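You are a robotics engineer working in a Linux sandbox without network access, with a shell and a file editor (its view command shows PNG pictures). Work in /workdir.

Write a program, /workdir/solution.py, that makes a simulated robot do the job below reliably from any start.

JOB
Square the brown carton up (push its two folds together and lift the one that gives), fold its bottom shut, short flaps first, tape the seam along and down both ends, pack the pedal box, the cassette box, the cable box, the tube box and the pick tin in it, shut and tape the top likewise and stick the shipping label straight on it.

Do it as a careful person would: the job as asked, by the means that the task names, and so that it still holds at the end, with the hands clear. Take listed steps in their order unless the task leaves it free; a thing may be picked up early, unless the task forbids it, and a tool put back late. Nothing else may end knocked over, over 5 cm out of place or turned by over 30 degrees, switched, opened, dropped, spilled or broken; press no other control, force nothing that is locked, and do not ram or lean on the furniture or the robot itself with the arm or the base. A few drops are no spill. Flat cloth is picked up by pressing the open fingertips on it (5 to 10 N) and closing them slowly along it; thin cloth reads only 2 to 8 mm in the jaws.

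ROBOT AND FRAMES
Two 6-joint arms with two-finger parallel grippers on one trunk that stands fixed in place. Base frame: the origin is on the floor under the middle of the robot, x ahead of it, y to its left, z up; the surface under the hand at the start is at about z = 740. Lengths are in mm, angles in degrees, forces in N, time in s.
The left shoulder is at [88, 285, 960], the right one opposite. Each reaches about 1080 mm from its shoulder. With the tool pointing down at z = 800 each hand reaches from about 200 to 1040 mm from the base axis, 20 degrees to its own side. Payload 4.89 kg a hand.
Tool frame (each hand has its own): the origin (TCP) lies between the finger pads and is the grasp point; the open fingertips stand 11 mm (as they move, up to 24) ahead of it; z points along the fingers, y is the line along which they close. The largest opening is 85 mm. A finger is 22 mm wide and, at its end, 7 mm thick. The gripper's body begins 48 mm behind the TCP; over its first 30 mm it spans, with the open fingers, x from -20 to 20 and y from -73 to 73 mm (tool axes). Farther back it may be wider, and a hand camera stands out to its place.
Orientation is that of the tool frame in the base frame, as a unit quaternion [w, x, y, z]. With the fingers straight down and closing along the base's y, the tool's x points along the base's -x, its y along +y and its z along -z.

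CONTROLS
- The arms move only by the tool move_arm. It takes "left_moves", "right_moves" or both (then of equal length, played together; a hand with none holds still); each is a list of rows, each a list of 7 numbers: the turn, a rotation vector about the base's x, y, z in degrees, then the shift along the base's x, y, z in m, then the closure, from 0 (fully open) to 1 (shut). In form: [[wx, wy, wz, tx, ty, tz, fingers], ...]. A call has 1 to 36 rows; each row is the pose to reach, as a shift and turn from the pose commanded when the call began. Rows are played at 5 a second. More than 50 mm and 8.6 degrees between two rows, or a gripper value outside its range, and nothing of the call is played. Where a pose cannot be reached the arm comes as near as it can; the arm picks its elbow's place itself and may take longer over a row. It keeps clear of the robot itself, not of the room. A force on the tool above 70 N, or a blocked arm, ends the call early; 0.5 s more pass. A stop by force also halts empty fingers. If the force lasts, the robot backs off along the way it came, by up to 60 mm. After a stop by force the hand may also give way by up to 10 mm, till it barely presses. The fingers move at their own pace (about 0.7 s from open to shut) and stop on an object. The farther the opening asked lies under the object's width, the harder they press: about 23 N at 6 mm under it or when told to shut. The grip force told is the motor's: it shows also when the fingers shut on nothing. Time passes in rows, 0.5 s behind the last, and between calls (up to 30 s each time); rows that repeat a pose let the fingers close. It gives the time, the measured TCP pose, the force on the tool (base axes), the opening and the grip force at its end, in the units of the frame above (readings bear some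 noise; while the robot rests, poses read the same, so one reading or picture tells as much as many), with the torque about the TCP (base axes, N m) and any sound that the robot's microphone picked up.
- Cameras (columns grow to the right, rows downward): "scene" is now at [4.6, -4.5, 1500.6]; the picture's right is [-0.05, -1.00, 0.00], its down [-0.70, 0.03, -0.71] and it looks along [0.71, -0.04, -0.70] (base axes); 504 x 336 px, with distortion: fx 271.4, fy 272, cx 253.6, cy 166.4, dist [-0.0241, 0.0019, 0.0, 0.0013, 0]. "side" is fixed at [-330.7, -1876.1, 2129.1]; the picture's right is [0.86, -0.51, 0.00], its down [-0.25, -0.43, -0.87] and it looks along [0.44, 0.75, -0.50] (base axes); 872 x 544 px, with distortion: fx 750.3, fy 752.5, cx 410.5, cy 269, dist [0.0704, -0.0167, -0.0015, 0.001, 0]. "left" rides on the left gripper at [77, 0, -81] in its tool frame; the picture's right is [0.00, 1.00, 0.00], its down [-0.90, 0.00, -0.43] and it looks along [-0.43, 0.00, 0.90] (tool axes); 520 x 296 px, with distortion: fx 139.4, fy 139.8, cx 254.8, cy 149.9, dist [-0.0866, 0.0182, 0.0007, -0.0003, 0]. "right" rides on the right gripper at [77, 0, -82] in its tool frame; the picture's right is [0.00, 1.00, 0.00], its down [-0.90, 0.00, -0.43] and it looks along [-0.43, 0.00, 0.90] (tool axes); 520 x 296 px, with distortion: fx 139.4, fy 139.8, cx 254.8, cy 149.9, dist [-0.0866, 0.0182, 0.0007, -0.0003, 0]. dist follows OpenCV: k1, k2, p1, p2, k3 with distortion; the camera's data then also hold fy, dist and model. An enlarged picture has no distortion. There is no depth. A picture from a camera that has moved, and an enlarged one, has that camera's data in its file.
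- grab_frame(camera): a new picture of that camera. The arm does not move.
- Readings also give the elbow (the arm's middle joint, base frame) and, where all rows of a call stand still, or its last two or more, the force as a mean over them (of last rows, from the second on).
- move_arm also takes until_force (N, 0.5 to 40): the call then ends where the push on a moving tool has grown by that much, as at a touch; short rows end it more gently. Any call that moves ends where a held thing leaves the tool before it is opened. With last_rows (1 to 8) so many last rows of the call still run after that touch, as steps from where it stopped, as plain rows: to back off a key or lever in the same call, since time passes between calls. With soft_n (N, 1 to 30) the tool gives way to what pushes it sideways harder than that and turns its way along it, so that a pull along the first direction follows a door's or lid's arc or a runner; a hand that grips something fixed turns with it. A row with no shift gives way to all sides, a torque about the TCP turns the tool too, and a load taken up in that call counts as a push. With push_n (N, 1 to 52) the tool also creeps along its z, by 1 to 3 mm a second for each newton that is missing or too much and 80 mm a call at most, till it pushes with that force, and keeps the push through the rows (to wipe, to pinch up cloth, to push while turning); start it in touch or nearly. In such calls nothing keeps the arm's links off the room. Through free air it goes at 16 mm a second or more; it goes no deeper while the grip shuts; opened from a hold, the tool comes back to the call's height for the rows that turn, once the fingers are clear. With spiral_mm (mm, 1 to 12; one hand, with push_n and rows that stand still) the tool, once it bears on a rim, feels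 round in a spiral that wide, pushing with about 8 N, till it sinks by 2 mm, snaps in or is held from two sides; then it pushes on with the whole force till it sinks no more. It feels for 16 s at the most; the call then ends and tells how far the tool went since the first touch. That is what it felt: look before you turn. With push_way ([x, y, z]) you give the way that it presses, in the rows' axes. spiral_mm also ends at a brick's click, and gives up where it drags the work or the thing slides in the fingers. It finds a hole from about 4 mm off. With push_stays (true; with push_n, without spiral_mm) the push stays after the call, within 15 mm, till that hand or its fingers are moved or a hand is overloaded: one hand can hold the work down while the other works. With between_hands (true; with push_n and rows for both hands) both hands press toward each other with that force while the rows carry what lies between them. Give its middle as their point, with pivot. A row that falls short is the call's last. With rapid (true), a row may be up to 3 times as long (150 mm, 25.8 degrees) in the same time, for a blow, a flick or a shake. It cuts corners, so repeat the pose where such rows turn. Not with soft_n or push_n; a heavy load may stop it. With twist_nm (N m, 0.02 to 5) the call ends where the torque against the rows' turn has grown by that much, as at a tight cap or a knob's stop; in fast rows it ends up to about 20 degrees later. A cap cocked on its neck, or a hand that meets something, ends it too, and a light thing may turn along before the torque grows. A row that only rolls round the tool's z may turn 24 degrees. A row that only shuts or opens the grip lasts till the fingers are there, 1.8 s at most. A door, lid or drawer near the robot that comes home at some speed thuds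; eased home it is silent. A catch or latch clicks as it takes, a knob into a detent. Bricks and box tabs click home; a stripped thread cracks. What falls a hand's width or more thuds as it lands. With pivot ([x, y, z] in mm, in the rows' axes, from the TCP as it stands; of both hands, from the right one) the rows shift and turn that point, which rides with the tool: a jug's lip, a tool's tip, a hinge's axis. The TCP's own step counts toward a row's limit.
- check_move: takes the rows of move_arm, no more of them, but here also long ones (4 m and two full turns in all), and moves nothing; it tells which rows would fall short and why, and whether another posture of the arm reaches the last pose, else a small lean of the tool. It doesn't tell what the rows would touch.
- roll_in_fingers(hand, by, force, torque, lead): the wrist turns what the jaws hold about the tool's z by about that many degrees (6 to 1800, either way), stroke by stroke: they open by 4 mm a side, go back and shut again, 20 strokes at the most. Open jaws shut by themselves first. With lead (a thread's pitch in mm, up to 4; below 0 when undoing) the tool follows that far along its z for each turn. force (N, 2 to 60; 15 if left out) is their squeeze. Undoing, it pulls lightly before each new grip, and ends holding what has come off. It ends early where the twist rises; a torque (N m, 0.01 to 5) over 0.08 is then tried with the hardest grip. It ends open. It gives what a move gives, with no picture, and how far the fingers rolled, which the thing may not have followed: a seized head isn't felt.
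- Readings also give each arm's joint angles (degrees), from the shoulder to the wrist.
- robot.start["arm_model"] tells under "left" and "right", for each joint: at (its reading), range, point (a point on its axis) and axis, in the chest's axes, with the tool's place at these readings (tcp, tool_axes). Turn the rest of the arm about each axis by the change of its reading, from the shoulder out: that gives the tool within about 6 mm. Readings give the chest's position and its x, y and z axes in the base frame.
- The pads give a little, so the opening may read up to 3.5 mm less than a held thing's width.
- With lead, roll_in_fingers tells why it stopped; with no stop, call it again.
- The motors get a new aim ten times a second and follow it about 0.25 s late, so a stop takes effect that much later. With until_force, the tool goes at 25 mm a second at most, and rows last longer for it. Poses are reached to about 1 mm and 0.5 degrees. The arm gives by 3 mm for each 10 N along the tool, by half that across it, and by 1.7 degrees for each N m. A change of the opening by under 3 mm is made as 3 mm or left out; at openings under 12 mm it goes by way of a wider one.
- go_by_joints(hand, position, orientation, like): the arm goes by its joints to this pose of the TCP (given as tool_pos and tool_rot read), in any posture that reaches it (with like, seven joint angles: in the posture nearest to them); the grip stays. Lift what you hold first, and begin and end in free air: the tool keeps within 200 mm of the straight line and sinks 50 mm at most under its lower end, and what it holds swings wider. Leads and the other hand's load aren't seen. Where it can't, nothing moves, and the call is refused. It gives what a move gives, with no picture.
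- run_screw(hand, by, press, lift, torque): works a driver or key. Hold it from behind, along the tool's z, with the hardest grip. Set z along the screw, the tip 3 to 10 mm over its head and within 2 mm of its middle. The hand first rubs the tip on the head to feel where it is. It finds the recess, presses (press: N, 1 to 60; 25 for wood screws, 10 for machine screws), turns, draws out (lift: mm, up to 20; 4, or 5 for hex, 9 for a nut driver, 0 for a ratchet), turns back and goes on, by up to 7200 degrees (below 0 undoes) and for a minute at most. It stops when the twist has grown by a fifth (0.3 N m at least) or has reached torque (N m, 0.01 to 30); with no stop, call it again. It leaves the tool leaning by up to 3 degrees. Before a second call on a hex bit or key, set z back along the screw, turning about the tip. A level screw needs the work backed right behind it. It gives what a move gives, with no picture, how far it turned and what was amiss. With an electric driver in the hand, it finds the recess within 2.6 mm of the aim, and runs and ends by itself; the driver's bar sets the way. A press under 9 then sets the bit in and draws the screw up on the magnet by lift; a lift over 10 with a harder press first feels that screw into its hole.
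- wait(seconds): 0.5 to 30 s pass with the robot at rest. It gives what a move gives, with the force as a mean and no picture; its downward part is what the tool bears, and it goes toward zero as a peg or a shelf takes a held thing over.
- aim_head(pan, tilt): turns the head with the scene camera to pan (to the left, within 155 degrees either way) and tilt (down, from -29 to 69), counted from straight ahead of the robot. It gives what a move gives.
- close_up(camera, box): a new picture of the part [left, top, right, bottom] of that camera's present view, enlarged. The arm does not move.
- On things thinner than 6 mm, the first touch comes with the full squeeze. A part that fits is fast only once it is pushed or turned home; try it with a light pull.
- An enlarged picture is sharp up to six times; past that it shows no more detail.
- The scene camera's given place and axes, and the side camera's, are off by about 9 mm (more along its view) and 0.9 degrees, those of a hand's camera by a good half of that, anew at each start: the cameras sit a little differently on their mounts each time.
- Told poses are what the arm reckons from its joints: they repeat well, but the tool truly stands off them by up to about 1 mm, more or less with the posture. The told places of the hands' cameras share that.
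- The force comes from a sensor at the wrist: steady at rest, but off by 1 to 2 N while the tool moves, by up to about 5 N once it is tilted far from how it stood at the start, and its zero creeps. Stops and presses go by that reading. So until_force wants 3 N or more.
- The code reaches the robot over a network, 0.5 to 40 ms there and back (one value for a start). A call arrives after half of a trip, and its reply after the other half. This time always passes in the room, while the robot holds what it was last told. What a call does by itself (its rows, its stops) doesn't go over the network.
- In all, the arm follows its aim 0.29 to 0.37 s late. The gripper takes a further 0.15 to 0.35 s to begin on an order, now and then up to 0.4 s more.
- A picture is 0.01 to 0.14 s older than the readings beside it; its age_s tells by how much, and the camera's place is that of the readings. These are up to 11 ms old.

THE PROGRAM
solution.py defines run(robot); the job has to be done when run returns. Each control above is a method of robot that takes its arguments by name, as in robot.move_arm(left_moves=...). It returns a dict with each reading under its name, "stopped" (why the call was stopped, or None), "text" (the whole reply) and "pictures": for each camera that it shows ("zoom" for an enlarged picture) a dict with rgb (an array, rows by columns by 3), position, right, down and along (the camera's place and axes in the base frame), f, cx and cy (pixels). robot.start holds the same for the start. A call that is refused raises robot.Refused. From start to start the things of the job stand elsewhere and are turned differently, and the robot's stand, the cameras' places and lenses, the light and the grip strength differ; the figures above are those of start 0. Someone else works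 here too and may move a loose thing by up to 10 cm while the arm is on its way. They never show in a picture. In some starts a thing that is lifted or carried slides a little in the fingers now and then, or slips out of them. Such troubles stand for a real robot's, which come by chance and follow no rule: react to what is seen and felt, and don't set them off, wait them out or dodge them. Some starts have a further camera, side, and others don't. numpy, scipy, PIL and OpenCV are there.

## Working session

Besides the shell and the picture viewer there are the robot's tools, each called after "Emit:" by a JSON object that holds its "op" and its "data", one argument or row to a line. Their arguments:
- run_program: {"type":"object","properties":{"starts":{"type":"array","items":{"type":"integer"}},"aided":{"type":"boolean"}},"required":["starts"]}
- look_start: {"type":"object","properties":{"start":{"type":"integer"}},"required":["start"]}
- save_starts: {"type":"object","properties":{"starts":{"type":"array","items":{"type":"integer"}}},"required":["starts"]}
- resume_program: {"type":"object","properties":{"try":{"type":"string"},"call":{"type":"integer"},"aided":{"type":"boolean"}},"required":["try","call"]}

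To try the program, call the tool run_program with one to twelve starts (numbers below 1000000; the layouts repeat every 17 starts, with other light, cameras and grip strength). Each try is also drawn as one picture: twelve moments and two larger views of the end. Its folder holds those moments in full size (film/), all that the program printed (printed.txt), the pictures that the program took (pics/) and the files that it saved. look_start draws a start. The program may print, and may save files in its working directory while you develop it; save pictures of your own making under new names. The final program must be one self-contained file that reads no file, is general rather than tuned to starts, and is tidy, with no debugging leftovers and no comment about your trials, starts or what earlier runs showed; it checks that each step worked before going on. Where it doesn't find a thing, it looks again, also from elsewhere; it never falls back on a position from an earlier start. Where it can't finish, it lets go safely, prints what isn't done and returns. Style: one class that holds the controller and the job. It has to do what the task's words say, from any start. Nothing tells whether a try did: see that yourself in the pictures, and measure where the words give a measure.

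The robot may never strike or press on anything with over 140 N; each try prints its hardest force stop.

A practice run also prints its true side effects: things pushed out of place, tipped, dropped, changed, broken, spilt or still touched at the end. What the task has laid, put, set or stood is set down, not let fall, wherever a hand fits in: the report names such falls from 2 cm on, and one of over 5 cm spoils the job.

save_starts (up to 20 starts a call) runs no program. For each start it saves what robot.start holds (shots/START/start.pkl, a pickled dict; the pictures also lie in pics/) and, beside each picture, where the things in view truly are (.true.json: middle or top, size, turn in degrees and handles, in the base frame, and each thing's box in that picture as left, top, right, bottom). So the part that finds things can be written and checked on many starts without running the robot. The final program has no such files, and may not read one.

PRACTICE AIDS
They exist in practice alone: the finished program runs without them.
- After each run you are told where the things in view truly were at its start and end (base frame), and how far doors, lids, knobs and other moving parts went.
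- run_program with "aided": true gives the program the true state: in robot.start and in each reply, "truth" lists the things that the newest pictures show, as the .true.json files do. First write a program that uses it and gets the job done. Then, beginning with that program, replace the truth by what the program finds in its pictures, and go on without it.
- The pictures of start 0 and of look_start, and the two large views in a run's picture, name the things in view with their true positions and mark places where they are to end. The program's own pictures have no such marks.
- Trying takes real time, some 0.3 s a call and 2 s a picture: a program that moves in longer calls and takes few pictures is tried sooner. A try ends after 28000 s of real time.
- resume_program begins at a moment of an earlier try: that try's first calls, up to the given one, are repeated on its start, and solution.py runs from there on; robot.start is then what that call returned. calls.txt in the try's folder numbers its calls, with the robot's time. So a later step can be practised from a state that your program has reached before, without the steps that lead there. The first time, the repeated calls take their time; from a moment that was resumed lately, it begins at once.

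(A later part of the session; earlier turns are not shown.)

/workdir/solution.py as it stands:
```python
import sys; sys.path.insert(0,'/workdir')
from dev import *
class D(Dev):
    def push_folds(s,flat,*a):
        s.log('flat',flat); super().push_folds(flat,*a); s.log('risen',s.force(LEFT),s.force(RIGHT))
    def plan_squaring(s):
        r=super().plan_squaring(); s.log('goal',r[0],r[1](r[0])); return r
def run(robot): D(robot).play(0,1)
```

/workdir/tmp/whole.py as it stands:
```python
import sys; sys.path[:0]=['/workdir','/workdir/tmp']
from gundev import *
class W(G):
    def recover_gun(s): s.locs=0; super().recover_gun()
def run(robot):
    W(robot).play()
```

Emit:
{"op": "run_program", "data": {
  "starts": [58,24,45,55,57,46],
  "aided": true
}}

```text
start 58: the program ran to its end; ended at 175 s after 137 calls; force stops 0; side effects: none; picture: runs/094_start58/film.png
truly, at the start (base frame, mm): pedal box middle [796.0, 305.0, 764.0], turned -90.0 degrees; brown carton inside top [644.0, 12.0, 818.0], turned -89.0 degrees; cassette box middle [706.0, 309.0, 780.0], turned -95.0 degrees; cable box middle [612.0, 323.0, 759.0], turned -89.0 degrees; tube box middle [761.0, 194.0, 762.0], turned -5.0 degrees; pick tin middle [621.0, 208.0, 755.0], turned 1.0 degrees; shipping label middle [786.0, -491.0, 815.0], turned -91.0 degrees; red tape gun middle [668.0, -316.0, 769.0], turned -2.0 degrees; brown carton back bottom flap middle [602.0, -139.0, 751.0], turned to 0.0 degrees (shut 90.0, open 0.0); brown carton back wall middle [691.0, -137.0, 751.0], turned to 178.0 degrees (shut 90.0, open 0.0); white order tray middle [699.0, 269.0, 746.0], turned -93.0 degrees; brown carton back top flap middle [780.0, -135.0, 751.0],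 turned to 0.0 degrees (shut 90.0, open 0.0); label feeder middle [789.0, -491.0, 777.0], turned -91.0 degrees; brown carton front bottom flap middle [599.0, 11.0, 742.0], turned to 0.0 degrees (shut 90.0, open 0.0); brown carton left bottom flap middle [603.0, 46.0, 748.0], turned to 0.0 degrees (shut 90.0, open 0.0); brown carton left wall middle [687.0, 48.0, 748.0], turned to 2.0 degrees (shut 90.0, open 0.0)
truly, at the end (base frame, mm): brown carton middle [651.0, -77.0, 866.0], turned -41.0 degrees; pedal box middle [796.0, 305.0, 764.0], turned -90.0 degrees; brown carton inside top [702.0, -19.0, 911.0], turned -41.0 degrees; cassette box middle [706.0, 309.0, 780.0], turned -95.0 degrees; cable box middle [612.0, 323.0, 759.0], turned -89.0 degrees; tube box middle [761.0, 194.0, 762.0], turned -5.0 degrees; pick tin middle [621.0, 208.0, 755.0], turned 1.0 degrees; shipping label middle [786.0, -491.0, 815.0], turned -91.0 degrees; label feeder middle [789.0, -491.0, 777.0], turned -91.0 degrees; red tape gun middle [668.0, -343.0, 769.0], turned -2.0 degrees; white order tray middle [699.0, 269.0, 746.0], turned -93.0 degrees
truly, parts that move: brown carton back bottom flap turns from 90 (shut) to 0 (open) degrees: 0 at the start, 0 to 0 on the way, 0 at the end; brown carton back wall turns from 90 (shut) to 0 (open) degrees: 178 at the start, 87.5 to 178 on the way, 89.6 at the end; brown carton back top flap turns from 90 (shut) to 0 (open) degrees: 0 at the start, 0 to 0 on the way, 0 at the end; brown carton front bottom flap turns from 90 (shut) to 0 (open) degrees: 0 at the start, -0.1 to 3 on the way, -0.1 at the end; brown carton left bottom flap turns from 90 (shut) to 0 (open) degrees: 0 at the start, 0 to 0 on the way, 0 at the end; brown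 carton left wall turns from 90 (shut) to 0 (open) degrees: 2 at the start, 2 to 92.5 on the way, 90.4 at the end; brown carton left top flap turns from 90 (shut) to 0 (open) degrees: 0 at the start, 0 to 0 on the way, 0 at the end; brown carton front top flap turns from 90 (shut) to 0 (open) degrees: 0 at the start, 0 to 0 on the way, 0 at the end
[59] t=41 goal (660,-55,-10.0) 3.9
[71] t=59 goal (660,-60,-15.0) 9.7
[89] t=83 MISS flat carton (674,-62,-7.2) 0.28
[101] t=101 MISS flat carton (672,-61,-11.6) 0.37
[112] t=118 flat (664,-61,-12.8)
[115] t=129 risen [0.4 4.3 0.9] [ 0.5 -0.9  2.8]
[137] t=175 ALL DONE

start 24: the program ran to its end; ended at 139 s after 112 calls; force stops 0; side effects: none; picture: runs/094_start24/film.png
truly, at the start (base frame, mm): pedal box middle [796.0, 305.0, 764.0], turned -90.0 degrees; brown carton inside top [644.0, 12.0, 818.0], turned -89.0 degrees; cassette box middle [706.0, 309.0, 780.0], turned -95.0 degrees; cable box middle [612.0, 324.0, 759.0], turned -89.0 degrees; tube box middle [761.0, 194.0, 762.0], turned -5.0 degrees; pick tin middle [621.0, 208.0, 755.0], turned 1.0 degrees; shipping label middle [786.0, -491.0, 815.0], turned -91.0 degrees; white order tray middle [699.0, 269.0, 746.0], turned -93.0 degrees; brown carton back bottom flap middle [602.0, -139.0, 751.0], turned to 0.0 degrees (shut 90.0, open 0.0); brown carton back wall middle [691.0, -137.0, 751.0], turned to 178.0 degrees (shut 90.0, open 0.0); red tape gun middle [668.0, -316.0, 769.0], turned -2.0 degrees; brown carton front bottom flap middle [599.0, 11.0, 742.0], turned to 0.0 degrees (shut 90.0, open 0.0); brown carton left bottom flap middle [603.0, 47.0, 748.0], turned to 0.0 degrees (shut 90.0, open 0.0); brown carton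 back top flap middle [780.0, -135.0, 751.0], turned to 0.0 degrees (shut 90.0, open 0.0); brown carton left wall middle [687.0, 48.0, 748.0], turned to 2.0 degrees (shut 90.0, open 0.0); brown carton left top flap middle [772.0, 50.0, 748.0], turned to 0.0 degrees (shut 90.0, open 0.0)
truly, at the end (base frame, mm): brown carton middle [649.0, -77.0, 866.0], turned -41.0 degrees; pedal box middle [796.0, 305.0, 764.0], turned -90.0 degrees; brown carton inside top [700.0, -20.0, 911.0], turned -41.0 degrees; cassette box middle [706.0, 309.0, 780.0], turned -95.0 degrees; cable box middle [612.0, 324.0, 759.0], turned -89.0 degrees; tube box middle [761.0, 194.0, 762.0], turned -5.0 degrees; pick tin middle [621.0, 208.0, 755.0], turned 1.0 degrees; shipping label middle [786.0, -491.0, 815.0], turned -91.0 degrees; label feeder middle [789.0, -491.0, 777.0], turned -91.0 degrees; red tape gun middle [668.0, -344.0, 769.0], turned -2.0 degrees; white order tray middle [699.0, 269.0, 746.0], turned -93.0 degrees
truly, parts that move: brown carton back bottom flap turns from 90 (shut) to 0 (open) degrees: 0 at the start, 0 to 0 on the way, 0 at the end; brown carton back wall turns from 90 (shut) to 0 (open) degrees: 178 at the start, 87.8 to 178 on the way, 90.5 at the end; brown carton front bottom flap turns from 90 (shut) to 0 (open) degrees: 0 at the start, 0 to 2.2 on the way, 0.9 at the end; brown carton left bottom flap turns from 90 (shut) to 0 (open) degrees: 0 at the start, 0 to 0 on the way, 0 at the end; brown carton back top flap turns from 90 (shut) to 0 (open) degrees: 0 at the start, 0 to 0 on the way, 0 at the end; brown carton left wall turns from 90 (shut) to 0 (open) degrees: 2 at the start, 2 to 92.2 on the way, 89.5 at the end; brown carton left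 top flap turns from 90 (shut) to 0 (open) degrees: 0 at the start, 0 to 0 on the way, 0 at the end; brown carton front top flap turns from 90 (shut) to 0 (open) degrees: 0 at the start, 0 to 0.1 on the way, 0.1 at the end
[58] t=40 goal (780,-60,5.0) 0.43
[70] t=58 goal (760,-70,10.0) 11.9
[76] t=64 MISS flat carton (683,36,2.8) 0.14
[87] t=81 flat (754,-70,8.0)
[90] t=93 risen [ 0.   1.9 -1.3] [ 4.1 -0.8 -6. ]
[112] t=138 ALL DONE

start 45: the program ran to its end; ended at 139 s after 116 calls; force stops 0; side effects: none; picture: runs/094_start45/film.png
truly, at the start (base frame, mm): pedal box middle [713.0, 258.0, 764.0], turned 94.0 degrees; brown carton inside top [720.0, -25.0, 818.0], turned -62.0 degrees; cassette box middle [803.0, 259.0, 780.0], turned 89.0 degrees; cable box middle [898.0, 250.0, 759.0], turned 95.0 degrees; tube box middle [742.0, 370.0, 762.0], turned 179.0 degrees; pick tin middle [882.0, 364.0, 755.0], turned -175.0 degrees; shipping label middle [916.0, -549.0, 815.0], turned -75.0 degrees; brown carton back bottom flap middle [751.0, -179.0, 751.0], turned to 0.0 degrees (shut 90.0, open 0.0); white order tray middle [808.0, 299.0, 746.0], turned 91.0 degrees; brown carton front bottom flap middle [681.0, -46.0, 742.0], turned to 0.0 degrees (shut 90.0, open 0.0); brown carton left bottom flap middle [668.0, -13.0, 748.0], turned to 0.0 degrees (shut 90.0, open 0.0); brown carton back wall middle [830.0, -137.0, 751.0], turned to 178.0 degrees (shut 90.0, open 0.0); red tape gun middle [791.0, -371.0, 769.0], turned 3.0 degrees; brown carton left wall middle [743.0, 27.0, 748.0], turned to 2.0 degrees (shut 90.0, open 0.0)
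truly, at the end (base frame, mm): brown carton middle [667.0, -95.0, 866.0], turned -41.0 degrees; pedal box middle [713.0, 258.0, 764.0], turned 94.0 degrees; brown carton inside top [717.0, -37.0, 911.0], turned -41.0 degrees; cassette box middle [803.0, 259.0, 780.0], turned 89.0 degrees; cable box middle [898.0, 250.0, 759.0], turned 95.0 degrees; tube box middle [742.0, 370.0, 762.0], turned 179.0 degrees; pick tin middle [882.0, 364.0, 755.0], turned -175.0 degrees; shipping label middle [916.0, -549.0, 815.0], turned -75.0 degrees; red tape gun middle [791.0, -371.0, 769.0], turned 3.0 degrees; label feeder middle [919.0, -549.0, 777.0], turned -75.0 degrees
truly, parts that move: brown carton back bottom flap turns from 90 (shut) to 0 (open) degrees: 0 at the start, 0 to 0.5 on the way, 0.5 at the end; brown carton front bottom flap turns from 90 (shut) to 0 (open) degrees: 0 at the start, -1.3 to 0.1 on the way, -1.2 at the end; brown carton left bottom flap turns from 90 (shut) to 0 (open) degrees: 0 at the start, 0 to 0 on the way, 0 at the end; brown carton back wall turns from 90 (shut) to 0 (open) degrees: 178 at the start, 88.3 to 178 on the way, 90.2 at the end; brown carton left wall turns from 90 (shut) to 0 (open) degrees: 2 at the start, 2 to 91.7 on the way, 89.8 at the end; brown carton left top flap turns from 90 (shut) to 0 (open) degrees: 0 at the start, 0 to 0 on the way, 0 at the end; brown carton front top flap turns from 90 (shut) to 0 (open) degrees: 0 at the start, 0 to 0.1 on the way, 0.1 at the end; brown carton right bottom flap turns from 90 (shut) to 0 (open) degrees: -0 at the start, -0.1 to 2.6 on the way, 1.4 at the end
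[61] t=40 goal (720,-50,0.0) 14.7
[67] t=46 MISS flat carton (792,-69,30.0) 0.34
[91] t=82 flat (729,-52,2.2)
[94] t=94 risen [-0.7  0.9  0.6] [ 1.3 -0.9 -0.9]
[116] t=139 ALL DONE

start 55: the program ran to its end; ended at 147 s after 116 calls; force stops 0; side effects: none; picture: runs/094_start55/film.png
truly, at the start (base frame, mm): brown carton middle [621.0, -77.0, 742.0], turned -19.0 degrees; pedal box middle [507.0, 300.0, 764.0], turned 84.0 degrees; brown carton inside top [606.0, -119.0, 818.0], turned -19.0 degrees; cassette box middle [596.0, 286.0, 780.0], turned 79.0 degrees; cable box middle [688.0, 262.0, 759.0], turned 85.0 degrees; tube box middle [554.0, 406.0, 762.0], turned 169.0 degrees; pick tin middle [691.0, 378.0, 755.0], turned 175.0 degrees; shipping label middle [645.0, -586.0, 815.0], turned -71.0 degrees; red tape gun middle [652.0, -394.0, 769.0], turned -1.0 degrees; brown carton back bottom flap middle [733.0, -211.0, 751.0], turned to 0.0 degrees (shut 90.0, open 0.0); brown carton front bottom flap middle [591.0, -161.0, 742.0], turned to 0.0 degrees (shut 90.0, open 0.0); white order tray middle [607.0, 325.0, 746.0], turned 81.0 degrees; brown carton left bottom flap middle [559.0, -146.0, 748.0], turned to 0.0 degrees (shut 90.0, open 0.0); brown carton back wall middle [762.0, -127.0, 751.0], turned to 178.0 degrees (shut 90.0, open 0.0); brown carton left top flap middle [615.0, 15.0, 748.0], turned to 0.0 degrees (shut 90.0, open 0.0); brown carton left wall middle [587.0, -66.0, 748.0], turned to 2.0 degrees (shut 90.0, open 0.0)
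truly, at the end (base frame, mm): brown carton middle [656.0, -70.0, 866.0], turned -41.0 degrees; pedal box middle [507.0, 300.0, 764.0], turned 84.0 degrees; brown carton inside top [706.0, -12.0, 911.0], turned -41.0 degrees; cassette box middle [596.0, 286.0, 780.0], turned 79.0 degrees; cable box middle [688.0, 262.0, 759.0], turned 85.0 degrees; tube box middle [554.0, 406.0, 762.0], turned 169.0 degrees; pick tin middle [691.0, 378.0, 755.0], turned 175.0 degrees; shipping label middle [645.0, -586.0, 815.0], turned -71.0 degrees; label feeder middle [648.0, -585.0, 777.0], turned -71.0 degrees; red tape gun middle [652.0, -394.0, 769.0], turned -1.0 degrees; white order tray middle [607.0, 325.0, 746.0], turned 81.0 degrees
truly, parts that move: brown carton back bottom flap turns from 90 (shut) to 0 (open) degrees: 0 at the start, 0 to 0.5 on the way, 0.4 at the end; brown carton front bottom flap turns from 90 (shut) to 0 (open) degrees: 0 at the start, -0.9 to 1.2 on the way, -0.9 at the end; brown carton left bottom flap turns from 90 (shut) to 0 (open) degrees: 0 at the start, 0 to 0 on the way, 0 at the end; brown carton back wall turns from 90 (shut) to 0 (open) degrees: 178 at the start, 88.3 to 178 on the way, 90.2 at the end; brown carton left top flap turns from 90 (shut) to 0 (open) degrees: 0 at the start, 0 to 0.4 on the way, 0.3 at the end; brown carton left wall turns from 90 (shut) to 0 (open) degrees: 2 at the start, 2 to 91.7 on the way, 89.8 at the end; brown carton front top flap turns from 90 (shut) to 0 (open) degrees: 0 at the start, 0 to 0.3 on the way, 0.3 at the end; brown carton back top flap turns from 90 (shut) to 0 (open) degrees: 0 at the start, 0 to 0 on the way, 0 at the end
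[61] t=44 goal (700,-40,0.0) 26.0
[90] t=88 flat (701,-41,1.8)
[93] t=100 risen [-0.4  2.7  0. ] [-2.9  0.8 -2.3]
[104] STOP stopped in row 3 (right hand): the held thing left the tool; the commanded pose is now the measured one
[116] t=147 ALL DONE

start 57: the program ran to its end; ended at 122 s after 104 calls; force stops 0; side effects: none; picture: runs/094_start57/film.png
truly, at the start (base frame, mm): brown carton middle [644.0, 69.0, 742.0], turned -71.0 degrees; pedal box middle [823.0, 439.0, 764.0], turned -84.0 degrees; brown carton inside top [602.0, 55.0, 818.0], turned -71.0 degrees; cassette box middle [733.0, 435.0, 780.0], turned -89.0 degrees; cable box middle [637.0, 440.0, 759.0], turned -83.0 degrees; tube box middle [798.0, 326.0, 762.0], turned 1.0 degrees; pick tin middle [658.0, 326.0, 755.0], turned 7.0 degrees; shipping label middle [697.0, -521.0, 815.0], turned -63.0 degrees; brown carton back bottom flap middle [608.0, -102.0, 751.0], turned to 0.0 degrees (shut 90.0, open 0.0); brown carton back wall middle [692.0, -73.0, 751.0], turned to 178.0 degrees (shut 90.0, open 0.0); brown carton front bottom flap middle [560.0, 40.0, 742.0], turned to 0.0 degrees (shut 90.0, open 0.0); brown carton left bottom flap middle [552.0, 75.0, 748.0], turned to 0.0 degrees (shut 90.0, open 0.0); brown carton left wall middle [633.0, 102.0, 748.0], turned to 2.0 degrees (shut 90.0, open 0.0); brown carton back top flap middle [776.0, -45.0, 751.0], turned to 0.0 degrees (shut 90.0, open 0.0); red tape gun middle [682.0, -308.0, 769.0], turned 7.0 degrees; brown carton front top flap middle [728.0, 97.0, 742.0], turned to 0.0 degrees (shut 90.0, open 0.0)
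truly, at the end (base frame, mm): brown carton middle [656.0, -72.0, 866.0], turned -41.0 degrees; pedal box middle [823.0, 439.0, 764.0], turned -84.0 degrees; brown carton inside top [706.0, -14.0, 911.0], turned -41.0 degrees; cassette box middle [733.0, 435.0, 780.0], turned -89.0 degrees; cable box middle [637.0, 440.0, 759.0], turned -83.0 degrees; tube box middle [798.0, 326.0, 762.0], turned 1.0 degrees; pick tin middle [658.0, 326.0, 755.0], turned 7.0 degrees; shipping label middle [697.0, -521.0, 815.0], turned -63.0 degrees; label feeder middle [699.0, -520.0, 777.0], turned -63.0 degrees; white order tray middle [730.0, 395.0, 746.0], turned -87.0 degrees; red tape gun middle [682.0, -308.0, 769.0], turned 7.0 degrees
truly, parts that move: brown carton back bottom flap turns from 90 (shut) to 0 (open) degrees: 0 at the start, 0 to 0.4 on the way, 0.4 at the end; brown carton back wall turns from 90 (shut) to 0 (open) degrees: 178 at the start, 88.2 to 178 on the way, 90 at the end; brown carton front bottom flap turns from 90 (shut) to 0 (open) degrees: 0 at the start, -1.1 to 2.5 on the way, -1.1 at the end; brown carton left bottom flap turns from 90 (shut) to 0 (open) degrees: 0 at the start, 0 to 0 on the way, 0 at the end; brown carton left wall turns from 90 (shut) to 0 (open) degrees: 2 at the start, 2 to 91.8 on the way, 90 at the end; brown carton back top flap turns from 90 (shut) to 0 (open) degrees: 0 at the start, 0 to 0 on the way, 0 at the end; brown carton front top flap turns from 90 (shut) to 0 (open) degrees: 0 at the start, 0 to 0.1 on the way, 0.1 at the end; brown carton left top flap turns from 90 (shut) to 0 (open) degrees: 0 at the start, 0 to 0 on the way, 0 at the end
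[61] t=43 goal (700,20,0.0) 51.0
[67] t=49 MISS flat carton (609,-44,0.1) 0.11
[78] t=65 flat (694,16,3.6)
[81] t=76 risen [-0.6  1.7 -0.8] [ 0.  -3.2  0.5]
[92] STOP stopped in row 3 (right hand): the held thing left the tool; the commanded pose is now the measured one
[104] t=122 ALL DONE

start 46: the program ran to its end; ended at 139 s after 115 calls; force stops 0; side effects: none; picture: runs/094_start46/film.png
truly, at the start (base frame, mm): pedal box middle [871.0, 372.0, 764.0], turned -87.0 degrees; brown carton inside top [720.0, 40.0, 818.0], turned -68.0 degrees; cassette box middle [781.0, 372.0, 780.0], turned -92.0 degrees; cable box middle [686.0, 381.0, 759.0], turned -86.0 degrees; tube box middle [842.0, 260.0, 762.0], turned -2.0 degrees; pick tin middle [702.0, 266.0, 755.0], turned 4.0 degrees; shipping label middle [812.0, -489.0, 815.0], turned -110.0 degrees; white order tray middle [776.0, 332.0, 746.0], turned -90.0 degrees; brown carton left wall middle [749.0, 89.0, 748.0], turned to 2.0 degrees (shut 90.0, open 0.0); brown carton left bottom flap middle [670.0, 58.0, 748.0], turned to 0.0 degrees (shut 90.0, open 0.0); brown carton left top flap middle [828.0, 120.0, 748.0], turned to 0.0 degrees (shut 90.0, open 0.0); brown carton back bottom flap middle [734.0, -116.0, 751.0], turned to 0.0 degrees (shut 90.0, open 0.0); brown carton right bottom flap middle [750.0, -147.0, 744.0], turned to -0.0 degrees (shut 90.0, open 0.0); brown carton front bottom flap middle [679.0, 24.0, 742.0], turned to 0.0 degrees (shut 90.0, open 0.0); red tape gun middle [767.0, -276.0, 769.0], turned 6.0 degrees; brown carton back wall middle [817.0, -83.0, 751.0], turned to 178.0 degrees (shut 90.0, open 0.0)
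truly, at the end (base frame, mm): brown carton middle [666.0, -72.0, 866.0], turned -41.0 degrees; pedal box middle [871.0, 372.0, 764.0], turned -87.0 degrees; brown carton inside top [715.0, -14.0, 911.0], turned -41.0 degrees; cassette box middle [781.0, 372.0, 780.0], turned -92.0 degrees; cable box middle [686.0, 381.0, 759.0], turned -86.0 degrees; tube box middle [842.0, 260.0, 762.0], turned -2.0 degrees; pick tin middle [702.0, 266.0, 755.0], turned 4.0 degrees; shipping label middle [812.0, -489.0, 815.0], turned -110.0 degrees; label feeder middle [815.0, -490.0, 777.0], turned -110.0 degrees; white order tray middle [776.0, 332.0, 746.0], turned -90.0 degrees
truly, parts that move: brown carton left wall turns from 90 (shut) to 0 (open) degrees: 2 at the start, 2 to 91.8 on the way, 89.8 at the end; brown carton left bottom flap turns from 90 (shut) to 0 (open) degrees: 0 at the start, 0 to 0 on the way, 0 at the end; brown carton left top flap turns from 90 (shut) to 0 (open) degrees: 0 at the start, 0 to 0 on the way, 0 at the end; brown carton back bottom flap turns from 90 (shut) to 0 (open) degrees: 0 at the start, 0 to 0.4 on the way, 0.4 at the end; brown carton right bottom flap turns from 90 (shut) to 0 (open) degrees: -0 at the start, -0 to 3.5 on the way, 1.4 at the end; brown carton front bottom flap turns from 90 (shut) to 0 (open) degrees: 0 at the start, -1.3 to 0.1 on the way, -1.3 at the end; brown carton back wall turns from 90 (shut) to 0 (open) degrees: 178 at the start, 88.2 to 178 on the way, 90.2 at the end; brown carton front top flap turns from 90 (shut) to 0 (open) degrees: 0 at the start, 0 to 0.1 on the way, 0 at the end
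[58] t=38 goal (720,-5,-5.0) 11.7
[90] t=82 flat (724,-6,-3.6)
[93] t=93 risen [-0.8  2.7  1.1] [ 0.3  0.1 -0.2]
[115] t=139 ALL DONE
```

```bash
cd /workdir
cp tmp/whole.py solution.py
```

```text
(no output)
```

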